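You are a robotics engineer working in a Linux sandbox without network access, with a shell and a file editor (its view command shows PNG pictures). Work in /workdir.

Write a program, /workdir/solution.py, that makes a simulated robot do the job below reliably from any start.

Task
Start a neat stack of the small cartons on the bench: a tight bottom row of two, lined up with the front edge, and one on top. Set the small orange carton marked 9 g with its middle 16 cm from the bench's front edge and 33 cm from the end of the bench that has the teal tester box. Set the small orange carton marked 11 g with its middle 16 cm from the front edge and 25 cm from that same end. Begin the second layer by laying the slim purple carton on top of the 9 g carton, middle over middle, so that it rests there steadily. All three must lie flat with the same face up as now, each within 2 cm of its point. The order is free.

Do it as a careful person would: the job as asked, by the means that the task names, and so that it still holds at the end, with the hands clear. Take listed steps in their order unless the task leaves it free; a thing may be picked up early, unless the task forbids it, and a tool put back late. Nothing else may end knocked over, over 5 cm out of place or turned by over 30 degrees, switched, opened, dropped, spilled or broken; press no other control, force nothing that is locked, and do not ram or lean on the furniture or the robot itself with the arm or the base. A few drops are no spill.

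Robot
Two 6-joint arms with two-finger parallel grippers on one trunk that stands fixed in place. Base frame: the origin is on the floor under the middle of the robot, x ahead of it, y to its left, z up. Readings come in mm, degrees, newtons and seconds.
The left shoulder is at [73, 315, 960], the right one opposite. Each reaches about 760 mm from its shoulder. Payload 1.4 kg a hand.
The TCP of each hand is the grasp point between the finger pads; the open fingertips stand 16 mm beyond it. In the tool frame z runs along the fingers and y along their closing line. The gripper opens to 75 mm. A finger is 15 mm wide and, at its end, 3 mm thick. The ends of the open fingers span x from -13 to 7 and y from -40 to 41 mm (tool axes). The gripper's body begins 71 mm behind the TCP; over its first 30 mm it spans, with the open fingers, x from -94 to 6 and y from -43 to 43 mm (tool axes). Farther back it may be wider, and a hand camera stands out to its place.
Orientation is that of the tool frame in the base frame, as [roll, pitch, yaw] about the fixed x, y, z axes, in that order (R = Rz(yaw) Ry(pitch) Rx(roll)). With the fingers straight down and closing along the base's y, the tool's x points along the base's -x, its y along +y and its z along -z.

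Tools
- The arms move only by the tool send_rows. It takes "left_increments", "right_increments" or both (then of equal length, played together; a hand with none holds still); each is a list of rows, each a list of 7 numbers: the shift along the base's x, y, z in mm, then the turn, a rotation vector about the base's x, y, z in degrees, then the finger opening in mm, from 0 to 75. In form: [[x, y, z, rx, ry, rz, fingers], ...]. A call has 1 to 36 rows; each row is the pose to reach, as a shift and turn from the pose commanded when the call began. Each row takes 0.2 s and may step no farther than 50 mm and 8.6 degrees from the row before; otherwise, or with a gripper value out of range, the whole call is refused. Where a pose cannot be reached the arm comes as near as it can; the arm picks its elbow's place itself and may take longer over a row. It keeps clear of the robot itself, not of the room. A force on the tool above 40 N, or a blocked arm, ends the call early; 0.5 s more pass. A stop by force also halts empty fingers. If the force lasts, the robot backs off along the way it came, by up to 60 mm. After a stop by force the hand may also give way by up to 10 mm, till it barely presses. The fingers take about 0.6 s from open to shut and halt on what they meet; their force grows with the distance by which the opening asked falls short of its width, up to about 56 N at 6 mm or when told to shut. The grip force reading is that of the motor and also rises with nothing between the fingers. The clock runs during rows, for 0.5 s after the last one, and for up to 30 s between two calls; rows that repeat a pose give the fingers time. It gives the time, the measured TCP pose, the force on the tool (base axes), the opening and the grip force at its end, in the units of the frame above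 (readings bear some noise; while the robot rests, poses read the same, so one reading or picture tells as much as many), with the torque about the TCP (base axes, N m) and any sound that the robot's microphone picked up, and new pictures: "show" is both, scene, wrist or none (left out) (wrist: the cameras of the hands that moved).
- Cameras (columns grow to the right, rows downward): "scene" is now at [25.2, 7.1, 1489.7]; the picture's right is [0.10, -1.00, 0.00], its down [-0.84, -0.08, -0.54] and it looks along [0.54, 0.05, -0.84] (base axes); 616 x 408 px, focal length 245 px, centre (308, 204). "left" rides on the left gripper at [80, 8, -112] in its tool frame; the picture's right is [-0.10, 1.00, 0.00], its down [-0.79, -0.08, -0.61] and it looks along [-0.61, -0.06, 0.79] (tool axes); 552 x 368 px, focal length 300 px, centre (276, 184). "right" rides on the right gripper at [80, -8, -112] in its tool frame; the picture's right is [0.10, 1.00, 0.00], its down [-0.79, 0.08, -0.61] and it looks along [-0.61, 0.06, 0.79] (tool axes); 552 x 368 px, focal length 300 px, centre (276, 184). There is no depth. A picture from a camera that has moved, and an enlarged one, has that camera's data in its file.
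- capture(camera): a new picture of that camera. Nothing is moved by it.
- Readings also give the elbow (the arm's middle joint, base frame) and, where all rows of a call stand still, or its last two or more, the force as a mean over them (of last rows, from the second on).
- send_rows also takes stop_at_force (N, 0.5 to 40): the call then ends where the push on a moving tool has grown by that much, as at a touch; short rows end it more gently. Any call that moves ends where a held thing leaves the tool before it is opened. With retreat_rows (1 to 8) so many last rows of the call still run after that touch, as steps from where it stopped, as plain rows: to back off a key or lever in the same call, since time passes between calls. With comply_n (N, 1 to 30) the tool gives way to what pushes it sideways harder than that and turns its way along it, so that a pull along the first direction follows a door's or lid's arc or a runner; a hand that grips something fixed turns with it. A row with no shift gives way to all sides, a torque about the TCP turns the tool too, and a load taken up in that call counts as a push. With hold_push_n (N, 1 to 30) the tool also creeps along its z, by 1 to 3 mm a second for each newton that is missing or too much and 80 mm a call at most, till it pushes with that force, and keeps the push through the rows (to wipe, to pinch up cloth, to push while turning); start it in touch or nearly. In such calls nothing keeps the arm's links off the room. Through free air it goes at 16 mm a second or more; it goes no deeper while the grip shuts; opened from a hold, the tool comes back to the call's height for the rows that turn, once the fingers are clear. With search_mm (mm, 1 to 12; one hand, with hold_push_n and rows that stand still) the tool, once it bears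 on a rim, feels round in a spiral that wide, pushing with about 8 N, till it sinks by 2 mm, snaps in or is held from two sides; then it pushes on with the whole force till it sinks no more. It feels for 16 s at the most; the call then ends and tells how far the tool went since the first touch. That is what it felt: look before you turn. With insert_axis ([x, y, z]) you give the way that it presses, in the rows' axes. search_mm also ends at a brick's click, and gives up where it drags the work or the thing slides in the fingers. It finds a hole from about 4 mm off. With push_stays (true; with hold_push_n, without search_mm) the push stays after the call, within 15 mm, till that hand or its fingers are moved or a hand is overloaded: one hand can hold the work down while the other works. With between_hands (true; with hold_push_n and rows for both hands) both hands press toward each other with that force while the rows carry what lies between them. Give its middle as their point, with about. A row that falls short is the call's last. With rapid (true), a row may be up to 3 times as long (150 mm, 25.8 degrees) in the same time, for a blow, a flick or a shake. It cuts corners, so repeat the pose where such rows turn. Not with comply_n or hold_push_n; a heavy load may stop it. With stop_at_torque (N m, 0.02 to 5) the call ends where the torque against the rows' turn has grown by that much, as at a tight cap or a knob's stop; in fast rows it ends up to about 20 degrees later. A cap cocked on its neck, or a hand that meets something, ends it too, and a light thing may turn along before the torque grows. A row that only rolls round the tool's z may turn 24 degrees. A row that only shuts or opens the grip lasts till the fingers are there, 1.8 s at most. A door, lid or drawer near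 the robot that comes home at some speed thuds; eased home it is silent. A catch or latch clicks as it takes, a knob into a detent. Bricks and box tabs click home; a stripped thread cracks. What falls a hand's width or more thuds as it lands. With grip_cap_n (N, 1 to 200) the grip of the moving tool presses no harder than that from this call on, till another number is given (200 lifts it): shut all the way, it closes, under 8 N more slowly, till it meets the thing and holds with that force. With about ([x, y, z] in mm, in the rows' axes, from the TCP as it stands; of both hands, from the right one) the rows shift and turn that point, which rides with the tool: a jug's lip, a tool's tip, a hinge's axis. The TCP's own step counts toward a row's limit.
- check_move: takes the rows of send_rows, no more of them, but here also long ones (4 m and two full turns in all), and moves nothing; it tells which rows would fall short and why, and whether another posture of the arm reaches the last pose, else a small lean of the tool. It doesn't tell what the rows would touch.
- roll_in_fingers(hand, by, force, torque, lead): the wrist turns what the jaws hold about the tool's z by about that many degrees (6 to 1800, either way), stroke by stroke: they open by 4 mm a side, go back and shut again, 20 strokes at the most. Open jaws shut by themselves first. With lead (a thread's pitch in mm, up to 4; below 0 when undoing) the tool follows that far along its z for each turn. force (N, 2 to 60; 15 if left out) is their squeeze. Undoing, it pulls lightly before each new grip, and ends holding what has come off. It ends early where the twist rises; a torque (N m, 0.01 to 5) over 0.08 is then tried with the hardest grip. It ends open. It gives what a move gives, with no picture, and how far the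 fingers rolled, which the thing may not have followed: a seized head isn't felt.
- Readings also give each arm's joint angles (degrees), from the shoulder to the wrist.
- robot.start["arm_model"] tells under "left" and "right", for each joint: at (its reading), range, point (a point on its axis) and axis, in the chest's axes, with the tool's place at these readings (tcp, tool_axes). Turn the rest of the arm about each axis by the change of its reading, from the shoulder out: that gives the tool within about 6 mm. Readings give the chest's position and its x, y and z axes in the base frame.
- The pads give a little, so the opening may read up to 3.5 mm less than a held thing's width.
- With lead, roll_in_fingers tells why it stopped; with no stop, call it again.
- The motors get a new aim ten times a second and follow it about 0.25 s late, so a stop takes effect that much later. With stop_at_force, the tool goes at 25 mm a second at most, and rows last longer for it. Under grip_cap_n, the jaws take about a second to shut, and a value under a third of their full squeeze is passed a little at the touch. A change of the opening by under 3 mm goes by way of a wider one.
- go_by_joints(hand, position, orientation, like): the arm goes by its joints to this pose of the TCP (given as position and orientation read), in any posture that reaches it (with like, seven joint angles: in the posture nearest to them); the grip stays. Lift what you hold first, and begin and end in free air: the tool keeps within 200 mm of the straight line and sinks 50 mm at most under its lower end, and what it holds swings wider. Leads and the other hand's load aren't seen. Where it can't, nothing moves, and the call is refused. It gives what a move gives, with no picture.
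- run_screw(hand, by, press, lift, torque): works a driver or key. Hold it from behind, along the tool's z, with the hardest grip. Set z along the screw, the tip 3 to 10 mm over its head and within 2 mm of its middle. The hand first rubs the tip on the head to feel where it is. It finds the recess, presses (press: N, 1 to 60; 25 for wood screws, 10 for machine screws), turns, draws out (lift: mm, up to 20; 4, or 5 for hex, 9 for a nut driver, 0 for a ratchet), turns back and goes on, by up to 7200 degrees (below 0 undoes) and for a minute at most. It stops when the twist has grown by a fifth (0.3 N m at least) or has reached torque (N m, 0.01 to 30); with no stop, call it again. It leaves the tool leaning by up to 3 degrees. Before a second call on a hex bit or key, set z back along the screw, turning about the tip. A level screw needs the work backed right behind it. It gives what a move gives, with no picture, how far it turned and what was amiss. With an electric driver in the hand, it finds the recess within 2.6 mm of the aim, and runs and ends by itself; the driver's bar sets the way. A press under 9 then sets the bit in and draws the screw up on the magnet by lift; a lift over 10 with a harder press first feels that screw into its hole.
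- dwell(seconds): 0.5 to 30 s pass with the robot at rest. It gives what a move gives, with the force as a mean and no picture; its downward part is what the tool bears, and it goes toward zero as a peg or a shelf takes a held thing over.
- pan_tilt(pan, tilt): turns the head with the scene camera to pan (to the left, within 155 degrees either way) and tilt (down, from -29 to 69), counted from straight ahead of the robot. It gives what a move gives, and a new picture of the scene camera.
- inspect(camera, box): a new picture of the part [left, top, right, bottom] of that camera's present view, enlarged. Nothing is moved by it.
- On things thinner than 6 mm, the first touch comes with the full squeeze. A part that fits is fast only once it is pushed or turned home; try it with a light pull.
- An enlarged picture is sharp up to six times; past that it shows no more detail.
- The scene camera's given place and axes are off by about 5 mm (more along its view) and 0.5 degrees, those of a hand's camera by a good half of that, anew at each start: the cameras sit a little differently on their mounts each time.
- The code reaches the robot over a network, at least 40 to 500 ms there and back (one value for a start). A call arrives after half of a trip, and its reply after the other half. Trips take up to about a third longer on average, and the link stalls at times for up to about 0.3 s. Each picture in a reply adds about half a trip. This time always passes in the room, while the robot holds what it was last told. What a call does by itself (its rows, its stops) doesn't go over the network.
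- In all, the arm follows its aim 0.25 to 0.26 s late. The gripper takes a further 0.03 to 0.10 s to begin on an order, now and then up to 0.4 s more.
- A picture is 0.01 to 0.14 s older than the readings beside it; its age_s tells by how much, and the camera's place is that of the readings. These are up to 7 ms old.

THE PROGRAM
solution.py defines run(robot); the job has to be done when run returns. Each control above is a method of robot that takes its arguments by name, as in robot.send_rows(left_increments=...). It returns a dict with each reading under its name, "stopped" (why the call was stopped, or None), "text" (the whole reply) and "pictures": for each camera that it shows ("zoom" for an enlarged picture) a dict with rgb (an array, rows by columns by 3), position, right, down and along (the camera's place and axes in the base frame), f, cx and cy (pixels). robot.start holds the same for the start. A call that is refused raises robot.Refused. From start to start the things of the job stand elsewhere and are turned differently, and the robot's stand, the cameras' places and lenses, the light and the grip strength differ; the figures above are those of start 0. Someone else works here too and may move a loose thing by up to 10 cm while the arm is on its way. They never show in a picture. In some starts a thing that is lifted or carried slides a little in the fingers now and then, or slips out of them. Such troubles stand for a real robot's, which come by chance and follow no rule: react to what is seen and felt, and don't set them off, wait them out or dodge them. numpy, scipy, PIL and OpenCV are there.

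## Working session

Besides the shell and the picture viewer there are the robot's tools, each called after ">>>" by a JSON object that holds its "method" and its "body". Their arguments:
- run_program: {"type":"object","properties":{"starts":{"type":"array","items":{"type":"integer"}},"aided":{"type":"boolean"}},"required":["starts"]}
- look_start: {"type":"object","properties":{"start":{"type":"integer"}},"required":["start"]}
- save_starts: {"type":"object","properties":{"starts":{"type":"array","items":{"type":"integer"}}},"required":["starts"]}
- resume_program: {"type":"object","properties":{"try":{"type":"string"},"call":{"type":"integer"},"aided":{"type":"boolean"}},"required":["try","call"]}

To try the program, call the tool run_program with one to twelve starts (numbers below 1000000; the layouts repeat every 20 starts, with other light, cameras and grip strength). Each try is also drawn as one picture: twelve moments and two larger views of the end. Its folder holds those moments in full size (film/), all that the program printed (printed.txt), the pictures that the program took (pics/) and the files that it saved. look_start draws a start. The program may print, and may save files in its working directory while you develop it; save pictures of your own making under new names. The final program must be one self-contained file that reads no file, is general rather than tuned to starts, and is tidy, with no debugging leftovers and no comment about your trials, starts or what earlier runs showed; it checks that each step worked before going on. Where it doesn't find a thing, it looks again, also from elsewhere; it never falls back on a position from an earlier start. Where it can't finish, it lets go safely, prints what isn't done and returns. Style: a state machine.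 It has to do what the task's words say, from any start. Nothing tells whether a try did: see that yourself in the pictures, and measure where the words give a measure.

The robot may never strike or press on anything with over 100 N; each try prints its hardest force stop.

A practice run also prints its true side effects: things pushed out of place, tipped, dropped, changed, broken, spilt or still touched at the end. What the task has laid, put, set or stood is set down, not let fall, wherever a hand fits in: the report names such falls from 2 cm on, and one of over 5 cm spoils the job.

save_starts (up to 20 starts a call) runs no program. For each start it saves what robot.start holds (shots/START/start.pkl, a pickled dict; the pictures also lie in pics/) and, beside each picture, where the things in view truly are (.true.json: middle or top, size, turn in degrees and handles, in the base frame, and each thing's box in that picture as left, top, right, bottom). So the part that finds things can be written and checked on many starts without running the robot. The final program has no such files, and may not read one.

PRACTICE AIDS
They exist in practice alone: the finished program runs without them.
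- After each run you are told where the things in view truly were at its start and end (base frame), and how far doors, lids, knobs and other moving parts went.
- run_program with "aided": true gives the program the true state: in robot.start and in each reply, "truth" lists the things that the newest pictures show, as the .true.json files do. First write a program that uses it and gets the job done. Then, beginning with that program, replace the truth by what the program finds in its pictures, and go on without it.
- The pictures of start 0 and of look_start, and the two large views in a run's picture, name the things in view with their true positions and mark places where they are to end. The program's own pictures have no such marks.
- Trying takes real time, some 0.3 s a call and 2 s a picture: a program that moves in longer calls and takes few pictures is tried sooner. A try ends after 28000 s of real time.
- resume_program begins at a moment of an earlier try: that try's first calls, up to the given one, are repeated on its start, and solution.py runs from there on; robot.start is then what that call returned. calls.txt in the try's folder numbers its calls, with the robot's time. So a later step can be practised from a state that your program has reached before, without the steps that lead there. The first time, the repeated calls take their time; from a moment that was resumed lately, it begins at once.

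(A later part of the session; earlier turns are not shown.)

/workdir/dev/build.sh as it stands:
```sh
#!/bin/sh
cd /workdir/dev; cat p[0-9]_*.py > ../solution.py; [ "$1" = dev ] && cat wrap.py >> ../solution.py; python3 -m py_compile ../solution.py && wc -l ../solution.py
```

```bash
cd /workdir/dev; cat p3_hand.py p4_plan.py
```

```text
# ---------------------------------------------------------------- the hands

# Cross-sections of a finger, from its tip back: z, least x and thickness (tool frame).
FINGER = np.array([[16, 0, 3], [-5, -20, 7], [-20, -35, 11], [-60, -75, 36]], float)
FINGERTIP = np.array([7.0, 0.0, 16.0])
FULLY_OPEN = 75.0
GRIP_FORCE = 25.0
GUARD_FORCE = 20.0


def finger_points(opening, side, levels):
    z = np.asarray(levels, float)
    least_x, thickness = (np.interp(-z, -FINGER[:, 0], FINGER[:, n]) for n in (1, 2))
    return np.concatenate([np.stack([7 + across * (least_x - 7), side * (opening / 2 + out * thickness), z], 1)
                           for across in (0, 0.5, 1) for out in (0, 1)])


def hide_gripper(view, tool, opening):
    """Mark the fingers and the gripper's body as hidden in a hand camera's view."""
    for side in (1, -1):
        for levels in zip(FINGER[:-1, 0], FINGER[1:, 0]):
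            paint_hull(view.hidden, view.project(tool.place(finger_points(opening, side, levels))))
    body = list(itertools.product((-90, 7), (-75, 75), (-62, -100)))
    paint_hull(view.hidden, view.project(tool.place(body)))
    near = cv2.dilate(view.hidden, square(17)) > 0
    dark = cv2.dilate(((view.light < -0.45) & (view.red < 0.12)).astype(np.uint8), square(5)) > 0
    view.gripper = near
    view.hidden = ((near & dark) | (cv2.erode(view.hidden, square(11)) > 0)).astype(np.uint8)


def pointing_down(yaw, lean):
    """Tool axes with the fingers down, leant forward by lean and then turned by yaw."""
    return turn(UP * yaw) @ turn([0, -lean, 0]) @ np.diag([-1.0, 1.0, -1.0])


class Reach:
    """The arm's joint limits in closed form, from the robot's own arm model."""

    def __init__(self, model, chest):
        base, shoulder, _, elbow, pitch, _, roll = chest.place(model["point"])
        tool = chest @ Pose(model["tcp"], np.array(model["tool_axes"]).T)
        wrist = roll + tool.R[:, 2] * ((chest.place(model["point"][5]) - roll) @ tool.R[:, 2])
        self.base = np.r_[base[:2], shoulder[2]]
        self.shoulder_out = np.linalg.norm(shoulder - self.base)
        self.upper, self.fore, self.last = (np.linalg.norm(a - b) for a, b in
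                                            ((elbow, shoulder), (pitch, elbow), (wrist, pitch)))
        self.wrist = tool.local(wrist)
        self.zeros = np.array(model["at"])[[1, 3, 4]] - self.solve(tool)[1]
        self.limits = np.array(model["range"])[[1, 3, 4]]
        self.roll_limit = min(np.abs(model["range"][6]))

    def solve(self, tool):
        """Unused stretch, the three pitch joints (but for their zeros) and the size of the roll."""
        wrist = tool.place(self.wrist) - self.base
        radial = unit(wrist * [1, 1, 0])
        last = np.arctan2(tool.R[2, 2], tool.R[:, 2] @ radial)
        out = wrist @ radial - self.shoulder_out - self.last * np.cos(last)
        up = wrist[2] - self.last * np.sin(last)
        span, slope = np.hypot(out, up), np.arctan2(up, out)
        upper, fore = (slope + sign * np.arccos(np.clip((a * a + span * span - b * b) / (2 * a * span), -1, 1))
                       for sign, a, b in ((1, self.upper, self.fore), (-1, self.fore, self.upper)))
        roll = np.arccos(np.clip(tool.R[:, 0] @ (np.sin(last) * radial - np.cos(last) * UP), -1, 1))
        return self.upper + self.fore - span, np.degrees([-upper, upper - fore, fore - last]), np.degrees(roll)

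    def margin(self, tool):
        """Roughly how many millimetres the pose lies inside the arm's reach."""
        stretch, pitches, roll = self.solve(tool)
        pitches = pitches + self.zeros
        spare = min(*(pitches - self.limits[:, 0]), *(self.limits[:, 1] - pitches), self.roll_limit - roll)
        return min(stretch, 3 * spare)


class Joints:
    """The arm's six joints. Friction makes each trail its command; the commands lead by as much."""

    MOVING = [0, 1, 3, 4, 5, 6]
    LAG_BAND = np.array([[-0.2, -0.95, -0.65, -0.4, -0.35, -0.25], [0.2, 0.6, 0.3, 0.3, 0.35, 0.25]])
    LAG_GROWTH = np.array([1.0, 6.0, 2.7, 1.5, 2.0, 3.0])  # degrees of lag for a degree of travel, within the band
    LEAST_BEND = 16.0  # with a straighter elbow the friction reads as a force that stops the arm

    def __init__(self, model, chest, straight_elbow):
        self.at, self.limits, points, axes = (np.array(model[key], float)[self.MOVING]
                                              for key in ("at", "range", "point", "axis"))
        self.limits[2, 0] = straight_elbow + self.LEAST_BEND
        self.points, self.axes = chest.place(points), unit(axes @ chest.R.T)
        self.tool = chest @ Pose(model["tcp"], np.array(model["tool_axes"]).T)

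    def chain(self, angles):
        """The tool's pose, and how it shifts and turns for a degree of each joint."""
        frame, lines = Pose(np.zeros(3), np.eye(3)), []
        for point, axis, angle in zip(self.points, self.axes, angles - self.at):
            lines.append((frame.place(point), frame.R @ axis))
            rotation = turn(axis * angle)
            frame = frame @ Pose(point - rotation @ point, rotation)
        tool = frame @ self.tool
        return tool, np.array([np.r_[np.radians(np.cross(axis, tool.p - point)), axis] for point, axis in lines]).T

    def solve(self, pose, angles, spare):
        """Joint angles near the given ones, spare degrees off their stops, that come nearest to the pose."""
        for _ in range(6):
            tool, slopes = self.chain(angles)
            miss = np.r_[tool.to(pose)]
            damping = np.sqrt(0.001 + 0.1 * np.linalg.norm(miss)) * np.eye(6)
            least, most = (self.limits + [spare, -spare]).T - angles
            angles = angles + lsq_linear(np.r_[slopes, damping], np.r_[miss, np.zeros(6)], (least, most), "bvls").x
        return angles

    def commands(self, readings, tool, aim, path):
        """The poses to command so that the tool, now trailing the aim, follows the path."""
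        angles = self.solve(tool, np.array(readings)[self.MOVING], 0.0)
        lag = self.solve(aim, angles, 0.0) - angles
        low, high = self.LAG_BAND
        low, high = np.clip(lag, low - 0.5, low), np.clip(lag, high, high + 0.5)
        for pose in path:
            before, angles = angles, self.solve(pose, angles, 2.0)
            lag = np.clip(lag + self.LAG_GROWTH * (angles - before), low, high)
            yield self.chain(angles + lag)[0]


class Link:
    """Calls to the robot; keeps the newest readings."""

    def __init__(self, robot):
        self.robot = robot
        self.readings = dict(robot.start)
        self.head_rise = 0.0  # how much higher the head camera is than it reads

    def call(self, control, **arguments):
        reply = getattr(self.robot, control)(**arguments)
        self.readings.update(reply)
        return reply

    def head_view(self, control, **arguments):
        view = View(*self.call(control, **arguments)["pictures"].values())
        view.pose = view.pose.moved(self.head_rise * UP)
        return view

    def enlarge(self, scene, centre, times):
        """A new, enlarged picture from the head camera round a point."""
        size = np.array(scene.light.shape[::-1])
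        extent = np.round(size / times)
        corner = np.clip(np.round(scene.project(centre) - extent / 2), 0, size - extent)
        return self.head_view("inspect", camera="scene", box=[int(n) for n in (*corner, *(corner + extent))])


class Hand:
    """One arm. Its poses are true ones: the readings plus the error that was last seen."""

    def __init__(self, link, name):
        self.link, self.name = link, name
        self.side = 1 if name == "left" else -1
        chest = Pose(link.readings["chest position"], np.array(link.readings["chest axes"]).T)
        model = link.readings["arm_model"][name]
        self.reach = Reach(model, chest)
        self.joints = Joints(model, chest, self.reach.zeros[1])
        self.error = np.zeros(3), np.zeros(3)
        self.aim = self.read()  # the pose last commanded, which the soft joints trail
        self.opening = FULLY_OPEN
        camera = self.read().inverse() @ View(link.robot.start["pictures"][name]).pose
        housing = camera.place(list(itertools.product((-11, 0, 11), (-11, 0, 11), (0, -23))))
        stalk = np.linspace(camera.place([0, 0, -12]), [0, 0, camera.p[2] - 7], 8) + [0, 0, 6]
        body = list(itertools.product((-94, -44, 6), (-60, -20, 20, 60), (-71,)))
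        self.bulk = np.concatenate([housing, stalk, body])

    def read(self):
        angles = self.link.readings[self.name + "_orientation"]
        return Pose(self.link.readings[self.name + "_position"],
                    Rotation.from_euler("xyz", angles, degrees=True).as_matrix())

    @property
    def width(self):
        return self.link.readings[self.name + "_gripper_width"]

    @property
    def pose(self):
        return self.read().moved(*self.error)

    def believe(self, pose):
        self.error = self.read().to(pose)

    def as_read(self, pose):
        return pose.moved(-self.error[0], -self.error[1])

    def margin(self, pose):
        return self.reach.margin(self.as_read(pose))

    def send(self, commands, **options):
        rows = [[float(n) for n in np.r_[(*self.aim.to(pose), self.opening)]] for pose in (*commands, commands[-1])]
        stopped = self.link.call("send_rows", **{self.name + "_increments": rows}, **options)["stopped"]
        self.aim = self.read() if stopped else commands[-1]
        return stopped

    def move(self, *goals, pace=35.0, **options):
        """Go straight from goal to goal, pace mm a row; gives why it stopped early, or None."""
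        path = in_steps([self.read(), *map(self.as_read, goals)], pace)
        commands = self.joints.commands(self.link.readings[self.name + "_joint angles"], self.read(), self.aim, path)
        commands = in_steps([self.aim, *commands], 46.0)
        for first in range(0, len(commands), 35):
            stopped = self.send(commands[first:first + 35], **options)
            if stopped:
                return stopped
        return None

    def settle(self, goal, within, **options):
        """Move slowly until the tool is within so many mm of the goal."""
        for _ in range(2):
            shift, rotation = self.pose.to(goal)
            if np.linalg.norm(shift) < within and np.linalg.norm(rotation) < 0.6 * within:
                break
            stopped = self.move(goal, pace=12.0, **options)
            if stopped:
                return stopped
        return None

    def set_fingers(self, opening):
        self.opening = opening
        self.send([self.aim], grip_cap_n=GRIP_FORCE)

    def holds(self, carton):
        return self.opening == 0 and -6 < self.width - carton.size[1] < 4

    def look(self):
        """A picture from the hand's camera, placed by what is believed of the hand."""
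        view = View(self.link.call("capture", camera=self.name)["pictures"][self.name])
        view.pose = self.pose @ self.read().inverse() @ view.pose
        hide_gripper(view, self.pose, self.width)
        return view


# ---------------------------------------------------------------- planning

TIP_HEIGHT = 5.5  # fingertips above the bottom of the carton that they hold
TIPPING_ANGLE = 57.0  # a carton set down on an edge at this angle falls onto its next face
TIPPING_TIP_HEIGHT = 13.0  # a shallower grip for that, as one finger comes to be underneath
CARRY_HEIGHTS = (24.0, 46.0, 70.0)  # a carried carton's bottom above the bench; the lowest that is clear is used
CARRY_GAP = 20.0  # kept from other things until the hand has seen where it truly is
ENTRY_HEIGHT = 20.0  # the last stretch is this far above the goal at least

# grip is the tool's pose in the carton's frame; route holds the carton's poses from lifted to beside the goal.
Plan = namedtuple("Plan", "cost hand carton grip opening route goal")


def grip_pose(carton, flip, lean, shift, tip_height):
    axes = pointing_down(flip, lean)
    return Pose([shift, 0, tip_height - carton.size[2] / 2] - axes @ FINGERTIP, axes)


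def hover_pose(tool):
    return tool.moved(15 * UP - 45 * tool.R[:, 2])


def entry(stop, goal):
    """The carton's poses from its stop beside the goal to straight over it."""
    z = max(stop.p[2], goal.p[2] + ENTRY_HEIGHT)
    return [stop.towards(goal, share).at_height(z) for share in np.linspace(0, 1, 5)]


def path_length(points):
    return np.linalg.norm(np.diff(points, axis=0), axis=1).sum()


def penalty(spare, least, comfortable):
    """Zero with a comfortable amount to spare, 4 with the least, and endless below that."""
    return np.inf if spare < least else 4 * (max(0.0, comfortable - spare) / (comfortable - least)) ** 2


def cheapest(plans):
    return min(filter(None, plans), key=lambda plan: plan.cost, default=None)


class Layout:
    """The bench with its cartons by name, and where each of them belongs."""

    def __init__(self, bench, cartons, clutter):
        self.bench, self.cartons, self.clutter = bench, cartons, clutter

    def after(self, name, pose):
        return Layout(self.bench, {**self.cartons, name: self.cartons[name].at(pose)}, self.clutter)

    def others(self, name):
        return [carton for key, carton in self.cartons.items() if key != name]

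    def goal(self, name):
        if name == PURPLE:
            base = self.cartons[NINE]
            foot = base.pose.p + UP * base.size[2] / 2
        else:
            foot = self.bench.point(FROM_FRONT, FROM_END[name])
        return Pose.level(foot + UP * self.cartons[name].size[2] / 2, self.bench.row_yaw)

    def in_place(self, name, within, swing):
        pose, goal = self.cartons[name].pose, self.goal(name)
        return (np.linalg.norm((pose.p - goal.p)[:2]) < within and abs(pose.p[2] - goal.p[2]) < 8
                and abs(wrap(pose.yaw - goal.yaw, 180)) < swing and pose.tilt < 5)

    def is_covered(self, name):
        carton = self.cartons[name]
        return any(other.lift > carton.lift + 4 and carton.distance(other.points((12, 8, 2))).min() < 4
                   for other in self.others(name))

    def free_spots(self, name):
        """Level poses on bare bench and off the row's place, the nearest first."""
        carton = self.cartons[name]
        row = [self.cartons[key].at(self.goal(key)) for key in (NINE, ELEVEN)]
        room = Room(self.bench, [self.clutter, *self.others(name), *row])
        spots = [Pose.level(self.bench.point(from_front, from_end) + UP * carton.size[2] / 2, self.bench.row_yaw + 90)
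                 for from_front in (80, 160, 240) for from_end in range(90, 640, 60)]
        spots = [spot for spot in spots if room.distance(carton.at(spot).points((5, 4, 2))).min() > 30]
        return sorted(spots, key=lambda spot: np.linalg.norm(spot.p - carton.pose.p))


class Room:
    """The things that a hand and its carton have to keep clear of."""

    def __init__(self, bench, things):
        self.bench, self.things = bench, things

    def distance(self, points):
        return np.min([thing.distance(points) for thing in self.things], axis=0)

    def hand_cost(self, hand, tool, opening):
        fingers = np.concatenate([finger_points(opening, side, (16, 9, 2, -5, -12, -20, -33, -46, -60))
                                  for side in (1, -1)])
        gap, bulk = self.distance(tool.place(fingers)).min(), tool.place(hand.bulk)
        wedging = 4 * penalty(gap, -1.5, 1.5)  # as a last resort the tapered fingers may nudge a carton aside
        return (penalty(gap, -1.5, 14) + wedging
                + penalty(min(self.distance(bulk).min(), bulk[:, 2].min() - BENCH_Z), 8, 28))

    def keeps_gap(self, points, origins):
        """Whether carried points keep a gap that grows with their distance from where they were picked up."""
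        gap = np.minimum(0.3 * np.linalg.norm(points - origins, axis=-1), CARRY_GAP)
        return bool(np.all(self.distance(points) >= gap))

    def stops(self, carton, goal):
        """Where the lifted carton may stop before the goal: over it if that is clear, else short of it or beside it."""
        def is_clear(pose):
            return self.keeps_gap(*carton.sweep([pose, carton.pose]))

        over = goal.at_height(carton.pose.p[2])
        if is_clear(over):
            return [over]
        found = list(itertools.takewhile(is_clear, (carton.pose.towards(over, n / 20) for n in range(20))))[-1:]
        for side in (*goal.R.T[:2], *-goal.R.T[:2]):
            found += [stop for stop in (over.moved(offset * side) for offset in (18, 62, 100)) if is_clear(stop)][:1]
        return [stop for stop in found if self.distance(carton.sweep(entry(stop, goal))).min() > 5]

    def route(self, carton, stop):
        """The lifted carton's poses on the shortest clear way to the stop, with one bend at most; or None."""
        shares = np.linspace(0, 1, 15)
        line = np.linspace(carton.pose.p, stop.p, len(shares))
        ways = []
        for delay in (0.0, 0.5):
            turning = np.clip((shares - delay) / (1 - delay), 0, 1)
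            poses = [Pose(p, carton.pose.towards(stop, share).R) for p, share in zip(line, turning)]
            swept = carton.sweep(poses)
            for bend in itertools.product(range(-120, 121, 30), range(-120, 121, 30), [0]):
                if not any(bend) or self.bench.margin(line[7] + bend) > 70:
                    detour = np.outer(1 - np.abs(2 * shares - 1), bend)
                    ways.append((path_length(line + detour) + 0.1 * np.linalg.norm(bend) + 40 * delay, poses, swept, detour))
        for _, poses, swept, detour in sorted(ways, key=lambda way: way[0]):
            if self.keeps_gap(swept + detour[:, None], swept[0]):
                return [pose.moved(shift) for pose, shift in zip(poses, detour)]
        return None

    def routes(self, carton, goal):
        """Clear ways to carry a carton to a stop before its goal, with their costs: the low ones first."""
        for extra, height in enumerate(CARRY_HEIGHTS):
            lifted = carton.shifted((height - carton.lift) * UP)
            for stop in self.stops(lifted, goal) if height > carton.lift + 12 else ():
                route = self.route(lifted, stop)
                if route:
                    length = path_length([pose.p for pose in route]) + 3 * np.linalg.norm((stop.p - goal.p)[:2])
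                    yield 4 * extra + length / 200, route


class Planner:
    """Chooses what to move next, with which hand and grip, and by which way."""

    def __init__(self, hands):
        self.hands = hands
        self.aborted = []  # plans that were given up; a different grip is preferred the next time

    def aborts_of(self, carton):
        return [plan for plan in self.aborted
                if plan.carton.name == carton.name and np.linalg.norm(plan.carton.pose.p - carton.pose.p) < 15]

    def grips(self, carton, room, tip_height):
        """The ways to pick the carton up, the best first, as plans that lack route and goal."""
        length, width = carton.size[:2]
        shifts = np.array([0, -0.4, 0.4, -0.7, 0.7, -1, 1]) * (length / 2 - 16)
        openings = {min(width + gap, FULLY_OPEN) for gap in (26, 18, 12, 7)}
        plans = []
        for lean, shift, flip, hand in itertools.product((0, 8, *range(15, 51, 5)), shifts, (0, 180), self.hands):
            grip = grip_pose(carton, flip, lean, shift, tip_height)
            pick = carton.pose @ grip
            cost = penalty(min(hand.margin(pick), hand.margin(hover_pose(pick))), 6, 35)
            if cost < np.inf:
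                cost += ((lean - 20) / 18) ** 2 + (shift / 20) ** 2
                cost += 3 * sum(plan.hand is hand and np.linalg.norm(pick.to(plan.carton.pose @ plan.grip)[1]) < 8
                                for plan in self.aborts_of(carton))
                extra, opening = min((room.hand_cost(hand, pick, opening) + penalty((opening - width) / 2, 1.5, 12),
                                      -opening) for opening in openings)
                plans.append(Plan(cost + extra, hand, carton, grip, -opening, None, None))
        return sorted((plan for plan in plans if plan.cost < np.inf), key=lambda plan: plan.cost)

    def best_plan(self, room, grips, goal):
        """The cheapest grip and route that bring the carton to the goal, either way round; or None."""
        carton, best = grips[0].carton, Plan(np.inf, *[None] * 6)
        width = carton.size[1]
        for end in (goal, goal.moved(0, UP * 180)):
            swing = abs(wrap(end.yaw - carton.pose.yaw))
            for route_cost, route in room.routes(carton, end) if swing < 150 else ():
                for plan in grips:
                    hand, cost = plan.hand, plan.cost + route_cost + swing / 180
                    if cost >= best.cost:
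                        break
                    put, *carried = (pose @ plan.grip for pose in (end, *route[::2], *entry(route[-1], end)[::2]))
                    cost += penalty(min(map(hand.margin, (put, *carried))), 6, 35)
                    if cost < best.cost:
                        cost += room.hand_cost(hand, put, width + 12)
                        cost += max(room.hand_cost(hand, tool, width) for tool in carried)
                    if cost < best.cost:
                        best = plan._replace(cost=cost, route=route, goal=end)
        return best if best.hand else None

    def plans(self, layout, carton, goals, tip_height=TIP_HEIGHT):
        """For each goal in turn, the best way to bring the carton there, or None."""
        others = layout.others(carton.name)
        room = Room(layout.bench, [layout.clutter, *others])
        grips = [] if layout.is_covered(carton.name) else self.grips(carton, room, tip_height)
        for goal in goals:
            taken = any(other.distance(carton.at(goal).points((12, 8, 3)) + 4 * UP).min() < 2 for other in others)
            yield self.best_plan(room, grips, goal) if grips and not taken else None

    def plan_home(self, layout, name):
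        return cheapest(self.plans(layout, layout.cartons[name], [layout.goal(name)]))

    def plan_aside(self, layout, name, next_plan):
        """Set a carton down on a free spot such that next_plan finds a move from there on; by its ends if need be."""
        carton, spots = layout.cartons[name], layout.free_spots(name)[:12]
        for swing in (0, 90):
            quarter = Pose.level(np.zeros(3), swing)
            held = replace(carton, pose=carton.pose @ quarter, crosswise=swing > 0)
            for spot, plan in zip(spots, self.plans(layout, held, [spot @ quarter for spot in spots])):
                if plan and next_plan(layout.after(name, spot)):
                    return plan
        return None

    def plan_tipping(self, layout):
        """If the purple carton has rolled over, set it down on an edge so that it tips toward its top being up."""
        carton = layout.cartons[PURPLE]
        if not carton.top_side:
            return None
        on_edge = Pose(np.zeros(3), turn([carton.top_side * TIPPING_ANGLE, 0, 0]))
        ends = [carton.at(spot @ on_edge) for spot in layout.free_spots(PURPLE)[:8]]
        goals = [end.pose.moved(-end.clearance * UP) for end in ends]
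        return cheapest(self.plans(layout, carton, goals, TIPPING_TIP_HEIGHT))

    def next_move(self, layout, wanted):
        """The next move toward having the wanted cartons in place: the row first, then the top."""
        row = [name for name in wanted if name != PURPLE]

        def direct(then):
            return cheapest(self.plan_home(then, name) for name in row or wanted)

        def on_top(then):
            for name in row:
                then = then.after(name, then.goal(name))
            return self.plan_home(then, PURPLE)

        plan = direct(layout)
        if plan and row and layout.cartons[PURPLE].lift < 4 and not on_top(layout):
            return self.plan_aside(layout, PURPLE, on_top) or plan
        for name in sorted(layout.cartons, key=lambda name: (name != PURPLE, name not in wanted)):
            plan = plan or self.plan_aside(layout, name, direct)
        return plan
```

```bash
cd /workdir/dev; cat p5_survey.py wrap.py seq.py ends.py pics.py; ./build.sh dev
```

```text
# ---------------------------------------------------------------- the survey

LABEL_LENGTHS = {NINE: (17.0, 22.0), ELEVEN: (22.5, 28.0), PURPLE: (23.0, 31.0)}
COLOURS = {NINE: "orange", ELEVEN: "orange", PURPLE: "purple"}
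# Spreads for fitting a carton that lies flat: at a known height, and at any height.
FLAT, FLAT_AT_ANY_HEIGHT = (30, 30, 0.01, 0.01, 0.01, 20), (30, 30, 8, 0.01, 0.01, 20)
LEANING = (30, 30, 1, 20, 20, 20)
LIFTS = (0.0, SIZES["orange"][2])  # on the bench, and on another carton


def sight_cartons(view, bench, colour):
    """Rough poses of what may be cartons of this colour in the whole view, the likeliest first."""
    size = SIZES[colour]
    grid = Grid(Pose.level([0, 0, BENCH_Z + size[2]], 0), (150, 900), (-600, 800), 2.0)
    on_bench = (bench.margin(grid.points) > -10) & (bench.measure(grid.points)[0] < 540)
    unexplained, sighted = view.mask(colour).astype(np.uint8), []
    outline = np.maximum(unexplained, 0.7 * (view.mask("orange") | view.mask("purple")))  # each may hide the other
    for _ in range(2):
        blobs = ((view.top_view(unexplained, grid) > 0.5) & on_bench).astype(np.uint8)
        count, labels = cv2.connectedComponents(cv2.dilate(blobs, square(9)))
        for label in range(1, count):
            points = grid.points[(labels == label) & (blobs > 0)]
            if 400 < len(points) * grid.step ** 2 < 20000:
                middle = Carton(colour, Pose.level(points.mean(0) - UP * size[2] / 2, 0))
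                sighted.append(match_outline(view, outline, middle, 55, range(-90, 90, 6)))
        for (_, carton), mask in itertools.product(sighted, (unexplained, outline)):
            paint_hull(mask, view.project(carton.points()), 0)
    return [carton for score, carton in sorted(sighted, key=lambda found: -found[0]) if score > 0.3]


def lifted_in_view(view, carton, lift):
    """The carton at another height, such that the view shows it in the same place."""
    return carton.at(Pose(view.on_plane(carton.pose.p, carton.pose.p[2] - carton.lift + lift), carton.pose.R))


def grounded(view, carton):
    """The carton moved along the line of sight until its lowest corner is on the bench."""
    return lifted_in_view(view, carton, carton.lift - carton.clearance)


def fit_flat(view, rough):
    _, start = match_outline(view, view.likelihood(rough.colour), rough, 14, range(-12, 13, 3))
    _, start = best_fit(view, [start.shifted(step * start.pose.R[:, 0]) for step in (0, 6, -6)], FLAT)
    nearer = unit((view.pose.p - start.pose.p) * [1, 1, 0])
    starts = [lifted_in_view(view, start.shifted(step * nearer), lift) for lift in LIFTS for step in (0, 4.5)]
    return best_fit(view, starts, FLAT, reaches=SHORT_REACH)


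def fit_leaning(view, rough):
    outline = view.likelihood(rough.colour)
    slants = (Pose(np.zeros(3), turn([roll, pitch, 0])) for roll in (0, 20, -20) for pitch in (18, -18))
    starts = [match_outline(view, outline, grounded(view, rough.at(rough.pose @ slant)), 14, range(-18, 19, 6))[1]
              for slant in slants]
    _, start = best_fit(view, starts, LEANING)
    return best_fit(view, [grounded(view, start)], LEANING, reaches=SHORT_REACH)


def examine(view, rough):
    """The share of its outline that an enlarged view shows of a sighted carton, and its exact pose."""
    share, carton = fit_flat(view, rough)
    if share < 0.7:
        leaning_share, leaning = fit_leaning(view, rough)
        if leaning_share > share + 0.2 and leaning.leans:
            return leaning_share, leaning
    return share, carton


def supported(view, carton, known):
    """The carton on the bench or, if that place is taken, on another one; None if neither can be."""
    if carton.leans:
        return carton
    for lift in LIFTS:
        resting = lifted_in_view(view, carton, lift)
        free = all(other.distance(resting.points((12, 8, 3))).min() > -4 for other in known)
        if free and (lift == 0 or any(other.covers(resting.pose.p) for other in known)):
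            return resting
    return None


def identify(view, carton):
    """The carton with the name that its upper face gives, or with where its top is if that is another face."""
    if view.top_view(view.hidden, on_upper_face(carton, 14, 8)).max() > 0.5:
        return carton
    length, top_side = measure_print(view, carton)
    for name, (least, most) in LABEL_LENGTHS.items():
        if COLOURS[name] == carton.colour and least < length < most:
            return replace(carton, name=name)
    return replace(carton, top_side=top_side)


def is_credible(view, carton, share, known):
    """Whether enough of the outline was found: more is asked of a lone, unmarked orange thing."""
    alone = all(carton.distance(other.points((12, 8, 2))).min() > 15 for other in known)
    return share > (0.75 if carton.colour == "orange" and alone and not identify(view, carton).name else 0.5)


def by_name(found, before):
    """The cartons by name. An unread one gets the name that its colour has left, or that lay there before."""
    cartons = {carton.name: carton for carton in found if carton.name}
    for carton in found:
        names = [name for name in COLOURS if COLOURS[name] == carton.colour and name not in cartons]
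        if len(names) > 1:
            names = [name for name in names if name in before and before[name].covers(carton.pose.p)]
        if len(names) == 1 and not carton.name:
            cartons[names[0]] = replace(carton, name=names[0])
    return cartons


def find_cartons(link, scene, bench):
    """The cartons that the head camera shows, and how far the bench seems to be above its level."""
    seen, found, rises = [], [], []
    for colour, expected in (("purple", 1), ("orange", 2)):
        sighted = sight_cartons(scene, bench, colour)[:expected + 2]
        for n, rough in enumerate(sighted):
            known = [carton for _, carton in seen]
            if sum(carton.colour == colour for carton in known) < expected:
                view = link.enlarge(scene, rough.pose.p, 6)
                hide_cartons(view, known + sighted[n + 1:])
                if colour == "purple":
                    view.hidden |= cv2.erode(view.mask("orange").astype(np.uint8), square(9))
                share, carton = examine(view, rough)
                if is_credible(view, carton, share, known):
                    seen.append((view, carton))
    for view, carton in sorted(seen, key=lambda sighting: sighting[1].colour):
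        carton = supported(view, carton, found)
        if carton:
            found.append(identify(view, carton))
            if carton.colour == "orange":
                _, floating = fit_edges(view, carton, carton.pose, FLAT_AT_ANY_HEIGHT, SHORT_REACH)
                rises.append(floating.lift - carton.lift)
    return found, np.mean(rises or [0.0])


def shows_stranger(view, layout, cartons, centre):
    """Whether a hand's view shows a carton near the centre where none is expected."""
    coloured = ((view.mask("orange") | view.mask("purple")) & (view.hidden == 0)).astype(np.uint8)
    for carton in cartons:
        grown = carton.pose.place(carton.pose.local(carton.points()) * (1 + 14 / carton.size))
        paint_hull(coloured, view.project(grown), 0)
    grid = Grid.around(centre, BENCH_Z + 11, 80, 2.0)
    strange = view.top_view(cv2.morphologyEx(coloured, cv2.MORPH_OPEN, square(5)), grid) > 0.5
    strange &= (layout.bench.margin(grid.points) > 15) & (layout.clutter.distance(grid.points) > 30)
    return strange.sum() * grid.step ** 2 > 250


def goal_is_ready(view, layout, held, goal):
    """Whether a hand's view shows nothing new at the goal, and what is to bear the held carton unmoved."""
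    others = layout.others(held.name)
    if shows_stranger(view, layout, [held, *others], goal.p):
        return False
    hide_cartons(view, [held])
    for base in others:
        if base.covers(goal.p):
            face = np.zeros_like(view.hidden)
            paint_hull(face, view.project(base.points()[1::2]))
            face = (face > 0) & (view.hidden == 0)
            if face.sum() > 200 and np.mean(view.paint(base.colour)[face] > 0.35) < 0.7:
                return False
    return True




# ======== practice logging (not part of the final program)
import pickle as _pk
_LOG=[];_TXT=open('trace.txt','w');np.set_printoptions(precision=1,suppress=True,linewidth=220)
def _p(*a): print(*a,file=_TXT);_TXT.flush()
_call=Link.call
def _lcall(self,control,**k):
    o=_call(self,control,**k);_LOG.append((control,k,o))
    if control=='send_rows':
        h='left' if 'left_increments' in k else 'right';r=k[h+'_increments']
        _p(f"    [{len(_LOG)}] t{o['t']} {h[0]} n{len(r)} d{np.array(r[-1])} -> p{np.array(o[h+'_position'])} F{np.array(o[h+'_wrist_force'])} w{o[h+'_gripper_width']} g{o[h+'_gripper_force']}",('STOP '+str(o['stopped'])) if o['stopped'] else '',[l for l in o['text'].split('\n') if 'reach' in l or 'sound' in l or 'hear' in l] or '')
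    return o
Link.call=_lcall
_mv=Hand.move
def _move(self,*g,**k):
    s=_mv(self,*g,**k);_p('        miss',np.r_[g[-1].to(self.pose)]);return s
Hand.move=_move
_bf=best_fit
_CTX=[];_ST=[''];_JOB=[]
def best_fit(v,starts,sp,prior=None,reaches=WIDE_REACH):
    q,k=_bf(v,starts,sp,prior,reaches);c=starts[0]
    if _ST[0]=='survey' and reaches is WIDE_REACH: return q,k
    _CTX.append(dict(n=len(_LOG),state=_ST[0],cam=(v.pose.p,v.pose.R),colour=c.colour,name=c.name,start=(c.pose.p,c.pose.R),fit=(k.pose.p,k.pose.R),q=q,spread=sp))
    _p(f'      [{len(_LOG)}] fit {c.colour} q{q:.2f} d{np.r_[c.pose.to(k.pose)]} at{k.pose.p} yaw{k.pose.yaw:.1f} tilt{k.pose.tilt:.1f}',*[f"TRUE {t['centre']} {t['yaw']} {t.get('tilt')}" for t in (_LOG[-1][2].get('truth') or []) if c.name and t['name'][:2]=={NINE:'9 ',ELEVEN:'11',PURPLE:'12'}[c.name]]);return q,k
_loc=GrainMap.locate
def _locate(self,v,t):
    m,tt=_loc(self,v,t);_p(f'      grain {m:.2f} d{np.r_[t.to(tt)]}');return m,tt
GrainMap.locate=_locate
_ss=shows_stranger
def shows_stranger(*a):
    r=_ss(*a)
    if r:_p('      STRANGER')
    return r
def _wrap(name):
    f=getattr(Job,name)
    def g(self):
        _p('==',name,f'[{len(_LOG)}]');_ST[0]=name;r=f(self)
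        if name=='survey' and self.layout:
            _p('    rise %.1f'%self.rise)
            for n,c in self.layout.cartons.items():_p('   ',n,c.pose.p,'yaw %.1f tilt %.1f side %d'%(c.pose.yaw,c.pose.tilt,c.top_side),'off',c.pose.p-self.layout.goal(n).p)
        if name=='choose' and r is State.APPROACH:
            p=self.plan;_p(f"    plan {p.carton.name} {p.hand.name} c{p.cost:.1f} lean{np.degrees(np.arccos(-p.grip.R[2,2])):.0f} s{p.grip.place(FINGERTIP)[0]:.0f} o{p.opening} h{p.route[0].p[2]-811:.0f} stop{(p.route[-1].p-p.goal.p)[:2]} bend{(p.route[7].p-(p.route[0].p+p.route[-1].p)/2)[:2]} goal{p.goal.p} {p.goal.yaw:.0f}"+' TIPPING'*bool(p.goal.tilt>10)+' CROSSWISE'*p.carton.crosswise)
        if name in('grasp','set_down'):
            _p('    error',np.r_[self.plan.hand.error],'held',*( (self.held.pose.p,'yaw %.1f tilt %.1f'%(self.held.pose.yaw,self.held.pose.tilt)) if self.in_hand is not None else ()))
            for t in (self.link.readings.get('truth') or []):
                if t['name'][:2]=={NINE:'9 ',ELEVEN:'11',PURPLE:'12'}[self.plan.carton.name]:_p('    TRUE',t['centre'],t['yaw'],t.get('tilt'))
        return r
    setattr(Job,name,g)
for _s in State:
    if hasattr(Job,_s.name.lower()):_wrap(_s.name.lower())
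_run=run
def run(robot):
    try:_run(robot)
    finally:_pk.dump([('start',{},robot.start)]+_LOG,open('log.pkl','wb'));_pk.dump(_CTX,open('ctx.pkl','wb'))
import sys,re,glob
for d in sys.argv[1:]:
    out=[]
    for l in open(d+'/trace.txt'):
        m=re.match(r'== (\w+) \[(\d+)\]',l)
        if m: out.append({'survey':'| S','choose':'','approach':'a','grasp':'g','carry':'c','line_up':'l','calibrate':'','set_down':'d','release':'r','retreat':'','put_back':'PUTBACK'}.get(m.group(1),m.group(1).upper())+(m.group(2) if m.group(1) in('survey',) else ''))
        m=re.match(r'\s+plan (\S+) .*?(left|right) c(\S+) lean(\d+) s(\S+)',l)
        if m: out.append(f'{m.group(1)}{m.group(2)[0].upper()}{m.group(4)}')
        for w in('TIPPING','CROSSWISE','INJECT'):
            if w in l: out.append(w)
        if 'STRANGER' in l: out.append('STRANGER')
        if 'STOP' in l: out.append('STOP')
        if 'out of reach' in l: out.append('OOR')
    print(d.split('/')[-1],' '.join(o for o in out if o))
import pickle,sys,glob,numpy as np
for p in sorted(glob.glob('../runs/'+sys.argv[1])):
    L=pickle.load(open(p+'/log.pkl','rb'));o=[x for x in L if x[0]=='pan_tilt'][-1][2];T={t['name'][:2]:t for t in o['truth']}
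    print(p[8:],[T[k].get('tilt') for k in('9 ','11','12')],end='; ')
import sys,pickle,numpy as np
from mont import mont
# usage: pics.py cols width run:n run:n ...
ims=[];C={}
for a in sys.argv[3:]:
    r,n=a.split(':')
    if r not in C: C[r]=pickle.load(open(f'/workdir/runs/{r}/log.pkl','rb'))
    while not C[r][int(n)][2]["pictures"]: n=int(n)+1
    ims.append(np.ascontiguousarray(list(C[r][int(n)][2]['pictures'].values())[0]['rgb'][...,::-1]))
mont(ims,int(sys.argv[1]),'/tmp/m.png',int(sys.argv[2]))
1563 ../solution.py
```

>>> {"method": "run_program", "body": {"starts": [80,81,82,83,84,85,86,87,88,89], "aided": true}}

```text
start 80: the program ran to its end; ended at 208 s after 129 calls; force stops 0; side effects: none; picture: runs/014_start80/film.png
truly, at the start (base frame, mm): 9 g roller box middle [452.0, 423.0, 811.0], turned 180.0 degrees; bench top top [700.0, 550.0, 800.0], turned 180.0 degrees; 11 g roller box middle [426.0, -72.0, 811.0], turned 180.0 degrees; 12 mm spark plug box middle [594.0, 64.0, 811.0], turned 180.0 degrees; sundries drawer middle [493.0, 68.0, 679.0], slid to 0.0 (shut 0.0, open 330.0); plugs drawer middle [493.0, 550.0, 679.0], slid to 0.0 (shut 0.0, open 330.0)
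truly, at the end (base frame, mm): 9 g roller box middle [458.0, 75.0, 811.0], turned 89.0 degrees; bench top top [700.0, 550.0, 800.0], turned 180.0 degrees; 11 g roller box middle [456.0, -4.0, 811.0], turned -91.0 degrees; 12 mm spark plug box middle [458.0, 74.0, 833.0], turned 90.0 degrees
truly, parts that move: sundries drawer slides from 0 (shut) to 330 (open) mm: 0 at the start, 0 to 0 on the way, 0 at the end; plugs drawer slides from 0 (shut) to 330 (open) mm: 0 at the start, 0 to 0 on the way, 0 at the end
Done: the three cartons are stacked.

start 81: the program ran to its end; ended at 224 s after 115 calls; force stops 0; side effects: none; picture: runs/014_start81/film.png
truly, at the start (base frame, mm): 9 g roller box middle [490.0, 137.0, 811.0], turned 180.0 degrees; bench top top [750.0, 500.0, 800.0], turned 180.0 degrees; 11 g roller box middle [507.0, -173.0, 811.0], turned 180.0 degrees; 12 mm spark plug box middle [638.0, -127.0, 811.0], turned 180.0 degrees; plugs drawer middle [543.0, 500.0, 679.0], slid to 0.0 (shut 0.0, open 330.0); sundries drawer middle [543.0, 18.0, 679.0], slid to 0.0 (shut 0.0, open 330.0)
truly, at the end (base frame, mm): 9 g roller box middle [507.0, 30.0, 811.0], turned 90.0 degrees; bench top top [750.0, 500.0, 800.0], turned 180.0 degrees; 11 g roller box middle [505.0, -50.0, 811.0], turned -91.0 degrees; 12 mm spark plug box middle [504.0, 29.0, 833.0], turned -90.0 degrees
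truly, parts that move: plugs drawer slides from 0 (shut) to 330 (open) mm: 0 at the start, 0 to 0 on the way, 0 at the end; sundries drawer slides from 0 (shut) to 330 (open) mm: 0 at the start, 0 to 0 on the way, 0 at the end; tester power switch turns from -12 (shut) to 12 (open) degrees: -12 at the start, -12 to -12 on the way, -12 at the end; test button slides from 0 (shut) to 4 (open) mm: -0 at the start, -0 to -0 on the way, -0 at the end
Done: the three cartons are stacked.

start 82: the program ran to its end; ended at 183 s after 102 calls; force stops 0; side effects: none; picture: runs/014_start82/film.png
truly, at the start (base frame, mm): 9 g roller box middle [446.0, 184.0, 811.0], turned 180.0 degrees; bench top top [700.0, 500.0, 800.0], turned 180.0 degrees; 11 g roller box middle [463.0, -234.0, 811.0], turned 180.0 degrees; 12 mm spark plug box middle [542.0, -136.0, 811.0], turned 180.0 degrees; plugs drawer middle [493.0, 500.0, 679.0], slid to 0.0 (shut 0.0, open 330.0); sundries drawer middle [493.0, 18.0, 679.0], slid to 0.0 (shut 0.0, open 330.0); blackened bulb middle [700.0, -151.0, 832.0], turned 180.0 degrees; indicator bulb middle [700.0, -116.0, 832.0], turned 180.0 degrees; indicator bulb middle [700.0, -81.0, 832.0], turned 180.0 degrees; bulb rack middle [700.0, -134.0, 812.0], turned 180.0 degrees
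truly, at the end (base frame, mm): 9 g roller box middle [459.0, 25.0, 811.0], turned 90.0 degrees; bench top top [700.0, 500.0, 800.0], turned 180.0 degrees; 11 g roller box middle [458.0, -51.0, 811.0], turned -90.0 degrees; 12 mm spark plug box middle [457.0, 23.0, 833.0], turned -90.0 degrees
truly, parts that move: plugs drawer slides from 0 (shut) to 330 (open) mm: 0 at the start, 0 to 0 on the way, 0 at the end; sundries drawer slides from 0 (shut) to 330 (open) mm: 0 at the start, 0 to 0 on the way, 0 at the end; test button slides from 0 (shut) to 4 (open) mm: -0 at the start, -0 to -0 on the way, -0 at the end
Done: the three cartons are stacked.

start 83: the program ran to its end; ended at 161 s after 90 calls; force stops 0; side effects: none; picture: runs/014_start83/film.png
truly, at the start (base frame, mm): 9 g roller box middle [397.0, 228.0, 811.0], turned 180.0 degrees; bench top top [650.0, 450.0, 800.0], turned 180.0 degrees; 11 g roller box middle [401.0, -215.0, 811.0], turned 180.0 degrees; 12 mm spark plug box middle [519.0, -141.0, 811.0], turned 180.0 degrees; blackened bulb middle [650.0, -210.0, 832.0], turned 180.0 degrees; indicator bulb middle [650.0, -175.0, 832.0], turned 180.0 degrees; sundries drawer middle [443.0, -32.0, 679.0], slid to 0.0 (shut 0.0, open 330.0); indicator bulb middle [650.0, -140.0, 832.0], turned 180.0 degrees; bulb rack middle [650.0, -194.0, 812.0], turned 180.0 degrees
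truly, at the end (base frame, mm): 9 g roller box middle [409.0, -22.0, 811.0], turned 90.0 degrees; bench top top [650.0, 450.0, 800.0], turned 180.0 degrees; 11 g roller box middle [410.0, -103.0, 811.0], turned -90.0 degrees; 12 mm spark plug box middle [408.0, -23.0, 833.0], turned -90.0 degrees; plugs drawer middle [443.0, 450.0, 679.0], slid to 0.0 (shut 0.0, open 330.0)
truly, parts that move: sundries drawer slides from 0 (shut) to 330 (open) mm: 0 at the start, 0 to 0 on the way, 0 at the end; plugs drawer slides from 0 (shut) to 330 (open) mm: 0 at the start, 0 to 0 on the way, 0 at the end; tester power switch turns from -12 (shut) to 12 (open) degrees: -12 at the start, -12 to -12 on the way, -12 at the end
Done: the three cartons are stacked.

start 84: the program ran to its end; ended at 178 s after 105 calls; force stops 0; side effects: none; picture: runs/014_start84/film.png
truly, at the start (base frame, mm): 9 g roller box middle [439.0, 220.0, 811.0], turned 180.0 degrees; 11 g roller box middle [436.0, -152.0, 811.0], turned 180.0 degrees; 12 mm spark plug box middle [548.0, -51.0, 811.0], turned 180.0 degrees; sundries drawer middle [493.0, 18.0, 679.0], slid to 0.0 (shut 0.0, open 330.0); blackened bulb middle [700.0, -106.0, 832.0], turned 180.0 degrees; indicator bulb middle [700.0, -71.0, 832.0], turned 180.0 degrees; bulb rack middle [700.0, -89.0, 812.0], turned 180.0 degrees; indicator bulb middle [700.0, -36.0, 832.0], turned 180.0 degrees
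truly, at the end (base frame, mm): 9 g roller box middle [456.0, 29.0, 811.0], turned 90.0 degrees; bench top top [700.0, 500.0, 800.0], turned 180.0 degrees; 11 g roller box middle [457.0, -49.0, 811.0], turned -90.0 degrees; 12 mm spark plug box middle [454.0, 28.0, 833.0], turned -90.0 degrees
truly, parts that move: sundries drawer slides from 0 (shut) to 330 (open) mm: 0 at the start, 0 to 0 on the way, 0 at the end; plugs drawer slides from 0 (shut) to 330 (open) mm: 0 at the start, 0 to 0 on the way, 0 at the end; tester power switch turns from -12 (shut) to 12 (open) degrees: -12 at the start, -12 to -12 on the way, -12 at the end
Done: the three cartons are stacked.

start 85: the program ran to its end; ended at 189 s after 94 calls; force stops 0; side effects: none; picture: runs/014_start85/film.png
truly, at the start (base frame, mm): 9 g roller box middle [456.0, 215.0, 811.0], turned 180.0 degrees; bench top top [700.0, 500.0, 800.0], turned 180.0 degrees; 11 g roller box middle [474.0, -150.0, 811.0], turned 180.0 degrees; 12 mm spark plug box middle [567.0, -58.0, 811.0], turned 180.0 degrees; plugs drawer middle [493.0, 500.0, 679.0], slid to 0.0 (shut 0.0, open 330.0); sundries drawer middle [493.0, 18.0, 679.0], slid to 0.0 (shut 0.0, open 330.0)
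truly, at the end (base frame, mm): 9 g roller box middle [458.0, 27.0, 811.0], turned 90.0 degrees; bench top top [700.0, 500.0, 800.0], turned 180.0 degrees; 11 g roller box middle [458.0, -51.0, 811.0], turned -90.0 degrees; 12 mm spark plug box middle [458.0, 26.0, 833.0], turned -90.0 degrees
truly, parts that move: plugs drawer slides from 0 (shut) to 330 (open) mm: 0 at the start, 0 to 0 on the way, 0 at the end; sundries drawer slides from 0 (shut) to 330 (open) mm: 0 at the start, 0 to 0 on the way, 0 at the end; tester power switch turns from -12 (shut) to 12 (open) degrees: -12 at the start, -12 to -12 on the way, -12 at the end; test button slides from 0 (shut) to 4 (open) mm: -0 at the start, -0 to -0 on the way, -0 at the end
Done: the three cartons are stacked.

start 86: the program ran to its end; ended at 191 s after 105 calls; force stops 0; side effects: none; picture: runs/014_start86/film.png
truly, at the start (base frame, mm): 9 g roller box middle [436.0, 194.0, 811.0], turned 180.0 degrees; bench top top [700.0, 450.0, 800.0], turned 180.0 degrees; 11 g roller box middle [445.0, -220.0, 811.0], turned 180.0 degrees; 12 mm spark plug box middle [537.0, -171.0, 811.0], turned 180.0 degrees; plugs drawer middle [493.0, 450.0, 679.0], slid to 0.0 (shut 0.0, open 330.0); sundries drawer middle [493.0, -32.0, 679.0], slid to 0.0 (shut 0.0, open 330.0); indicator bulb middle [700.0, -133.0, 832.0], turned 180.0 degrees; bulb rack middle [700.0, -186.0, 812.0], turned 180.0 degrees
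truly, at the end (base frame, mm): 9 g roller box middle [456.0, -23.0, 811.0], turned 90.0 degrees; bench top top [700.0, 450.0, 800.0], turned 180.0 degrees; 11 g roller box middle [457.0, -100.0, 811.0], turned -90.0 degrees; 12 mm spark plug box middle [457.0, -22.0, 833.0], turned -90.0 degrees
truly, parts that move: plugs drawer slides from 0 (shut) to 330 (open) mm: 0 at the start, 0 to 0 on the way, 0 at the end; sundries drawer slides from 0 (shut) to 330 (open) mm: 0 at the start, 0 to 0 on the way, 0 at the end; test button slides from 0 (shut) to 4 (open) mm: -0 at the start, -0 to -0 on the way, -0 at the end
Done: the three cartons are stacked.

start 87: the program ran to its end; ended at 175 s after 105 calls; force stops 0; side effects: none; picture: runs/014_start87/film.png
truly, at the start (base frame, mm): 9 g roller box middle [371.0, 276.0, 811.0], turned -180.0 degrees; bench top top [650.0, 500.0, 800.0], turned -180.0 degrees; 11 g roller box middle [356.0, -112.0, 811.0], turned -180.0 degrees; 12 mm spark plug box middle [503.0, -21.0, 811.0], turned -180.0 degrees; plugs drawer middle [443.0, 500.0, 679.0], slid to 0.0 (shut 0.0, open 330.0); sundries drawer middle [443.0, 19.0, 679.0], slid to 0.0 (shut 0.0, open 330.0); bulb rack middle [650.0, -118.0, 812.0], turned -180.0 degrees; 743 drive belt pack middle [662.0, 511.0, 811.0], turned -83.0 degrees
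truly, at the end (base frame, mm): 9 g roller box middle [408.0, 29.0, 811.0], turned 89.0 degrees; bench top top [650.0, 500.0, 800.0], turned -180.0 degrees; 11 g roller box middle [408.0, -49.0, 811.0], turned 89.0 degrees; 12 mm spark plug box middle [407.0, 29.0, 833.0], turned 89.0 degrees; plugs drawer middle [443.0, 500.0, 679.0], slid to 0.0 (shut 0.0, open 330.0)
truly, parts that move: plugs drawer slides from 0 (shut) to 330 (open) mm: 0 at the start, 0 to 0 on the way, 0 at the end; sundries drawer slides from 0 (shut) to 330 (open) mm: 0 at the start, 0 to 0 on the way, 0 at the end; tester power switch turns from -12 (shut) to 12 (open) degrees: -12 at the start, -12 to -12 on the way, -12 at the end
Done: the three cartons are stacked.

start 88: the program ran to its end; ended at 187 s after 115 calls; force stops 0; side effects: none; picture: runs/014_start88/film.png
truly, at the start (base frame, mm): 9 g roller box middle [512.0, 162.0, 811.0], turned 180.0 degrees; bench top top [750.0, 550.0, 800.0], turned 180.0 degrees; 11 g roller box middle [472.0, -103.0, 811.0], turned 180.0 degrees; 12 mm spark plug box middle [658.0, -81.0, 811.0], turned 180.0 degrees; plugs drawer middle [543.0, 550.0, 679.0], slid to 0.0 (shut 0.0, open 330.0)
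truly, at the end (base frame, mm): 9 g roller box middle [506.0, 74.0, 811.0], turned 90.0 degrees; bench top top [750.0, 550.0, 800.0], turned 180.0 degrees; 11 g roller box middle [510.0, 0.0, 811.0], turned -90.0 degrees; 12 mm spark plug box middle [503.0, 74.0, 833.0], turned -90.0 degrees
truly, parts that move: plugs drawer slides from 0 (shut) to 330 (open) mm: 0 at the start, 0 to 0 on the way, 0 at the end; sundries drawer slides from 0 (shut) to 330 (open) mm: 0 at the start, 0 to 0 on the way, 0 at the end; tester power switch turns from -12 (shut) to 12 (open) degrees: -12 at the start, -12 to -12 on the way, -12 at the end; test button slides from 0 (shut) to 4 (open) mm: -0 at the start, -0 to -0 on the way, -0 at the end
Done: the three cartons are stacked.

start 89: the program ran to its end; ended at 205 s after 112 calls; force stops 0; side effects: none; picture: runs/014_start89/film.png
truly, at the start (base frame, mm): 9 g roller box middle [452.0, 140.0, 811.0], turned 180.0 degrees; bench top top [700.0, 500.0, 800.0], turned 180.0 degrees; 11 g roller box middle [435.0, -224.0, 811.0], turned 180.0 degrees; 12 mm spark plug box middle [568.0, -132.0, 811.0], turned 180.0 degrees; plugs drawer middle [493.0, 500.0, 679.0], slid to 0.0 (shut 0.0, open 330.0)
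truly, at the end (base frame, mm): 9 g roller box middle [456.0, 29.0, 811.0], turned 90.0 degrees; bench top top [700.0, 500.0, 800.0], turned 180.0 degrees; 11 g roller box middle [457.0, -50.0, 811.0], turned -89.0 degrees; 12 mm spark plug box middle [453.0, 29.0, 833.0], turned -89.0 degrees
truly, parts that move: plugs drawer slides from 0 (shut) to 330 (open) mm: 0 at the start, 0 to 0 on the way, 0 at the end; sundries drawer slides from 0 (shut) to 330 (open) mm: 0 at the start, 0 to 0 on the way, 0 at the end; tester power switch turns from -12 (shut) to 12 (open) degrees: -12 at the start, -12 to -12 on the way, -12 at the end; test button slides from 0 (shut) to 4 (open) mm: -0 at the start, -0 to -0 on the way, -0 at the end
Done: the three cartons are stacked.
```

```bash
cd /workdir/dev; python3 seq.py ../runs/014_start*; python3 ends.py '014_*'
```

```text
014_start80 | S0 11R20 a g c STOP r | S18 11R20 a g c l d r | S45 9L20 a g c l d r | S74 purpleL35 a g c STOP r | S96 purpleL25 a g c l d r | S124
014_start81 | S0 | S6 9L25 a g c l d r | S32 11R25 a g c l d r | S61 purpleR35 a g c STOP r STOP | S79 purpleR30 a g c l d r | S110
014_start82 | S0 | S6 9L20 a ABORT | S14 11R20 a g c l d r | S40 9L20 a g c l d r | S67 purpleR20 a g c l d r | S97
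014_start83 | S0 11R20 a g c l d r | S28 9L20 a g c l d r | S57 purpleR20 a g c l d r | S85
014_start84 | S0 | S6 9L20 a g c l d r | S31 11R20 a g c l d r | S60 purpleR30 a ABORT | S69 purpleR35 a g c l d r | S100
014_start85 | S0 | S6 11R20 a g c l d r | S34 9L20 a g c l d r | S61 purpleR30 a g c l d r | S89
014_start86 | S0 | S6 11R20 a g c l d r | S32 9L25 a ABORT | S41 9L25 a g c l d r | S70 purpleR20 a g c l d r | S100
014_start87 | S0 | S6 11R20 a ABORT | S16 11L25 a g c l d r | S45 9L20 a g c l d r | S72 purpleL25 a g c l d r | S100
014_start88 | S0 9L25 a g c l d r | S28 11R35 a g c STOP r | S48 11R35 a g c l d r | S79 purpleR45 a g c l d r | S110
014_start89 | S0 9L20 a g c l d r | S28 11R20 a g c STOP r | S48 11R20 a g c l d r | S75 purpleR25 a g c l d r | S107
014_start80 [0, 0, 0]; 014_start81 [0, 0, 0]; 014_start82 [0, 0, 0]; 014_start83 [0, 0, 0]; 014_start84 [0, 0, 0]; 014_start85 [0, 0, 0]; 014_start86 [0, 0, 0]; 014_start87 [0, 0, 0]; 014_start88 [0, 0, 0]; 014_start89 [0, 0, 0]; 
```

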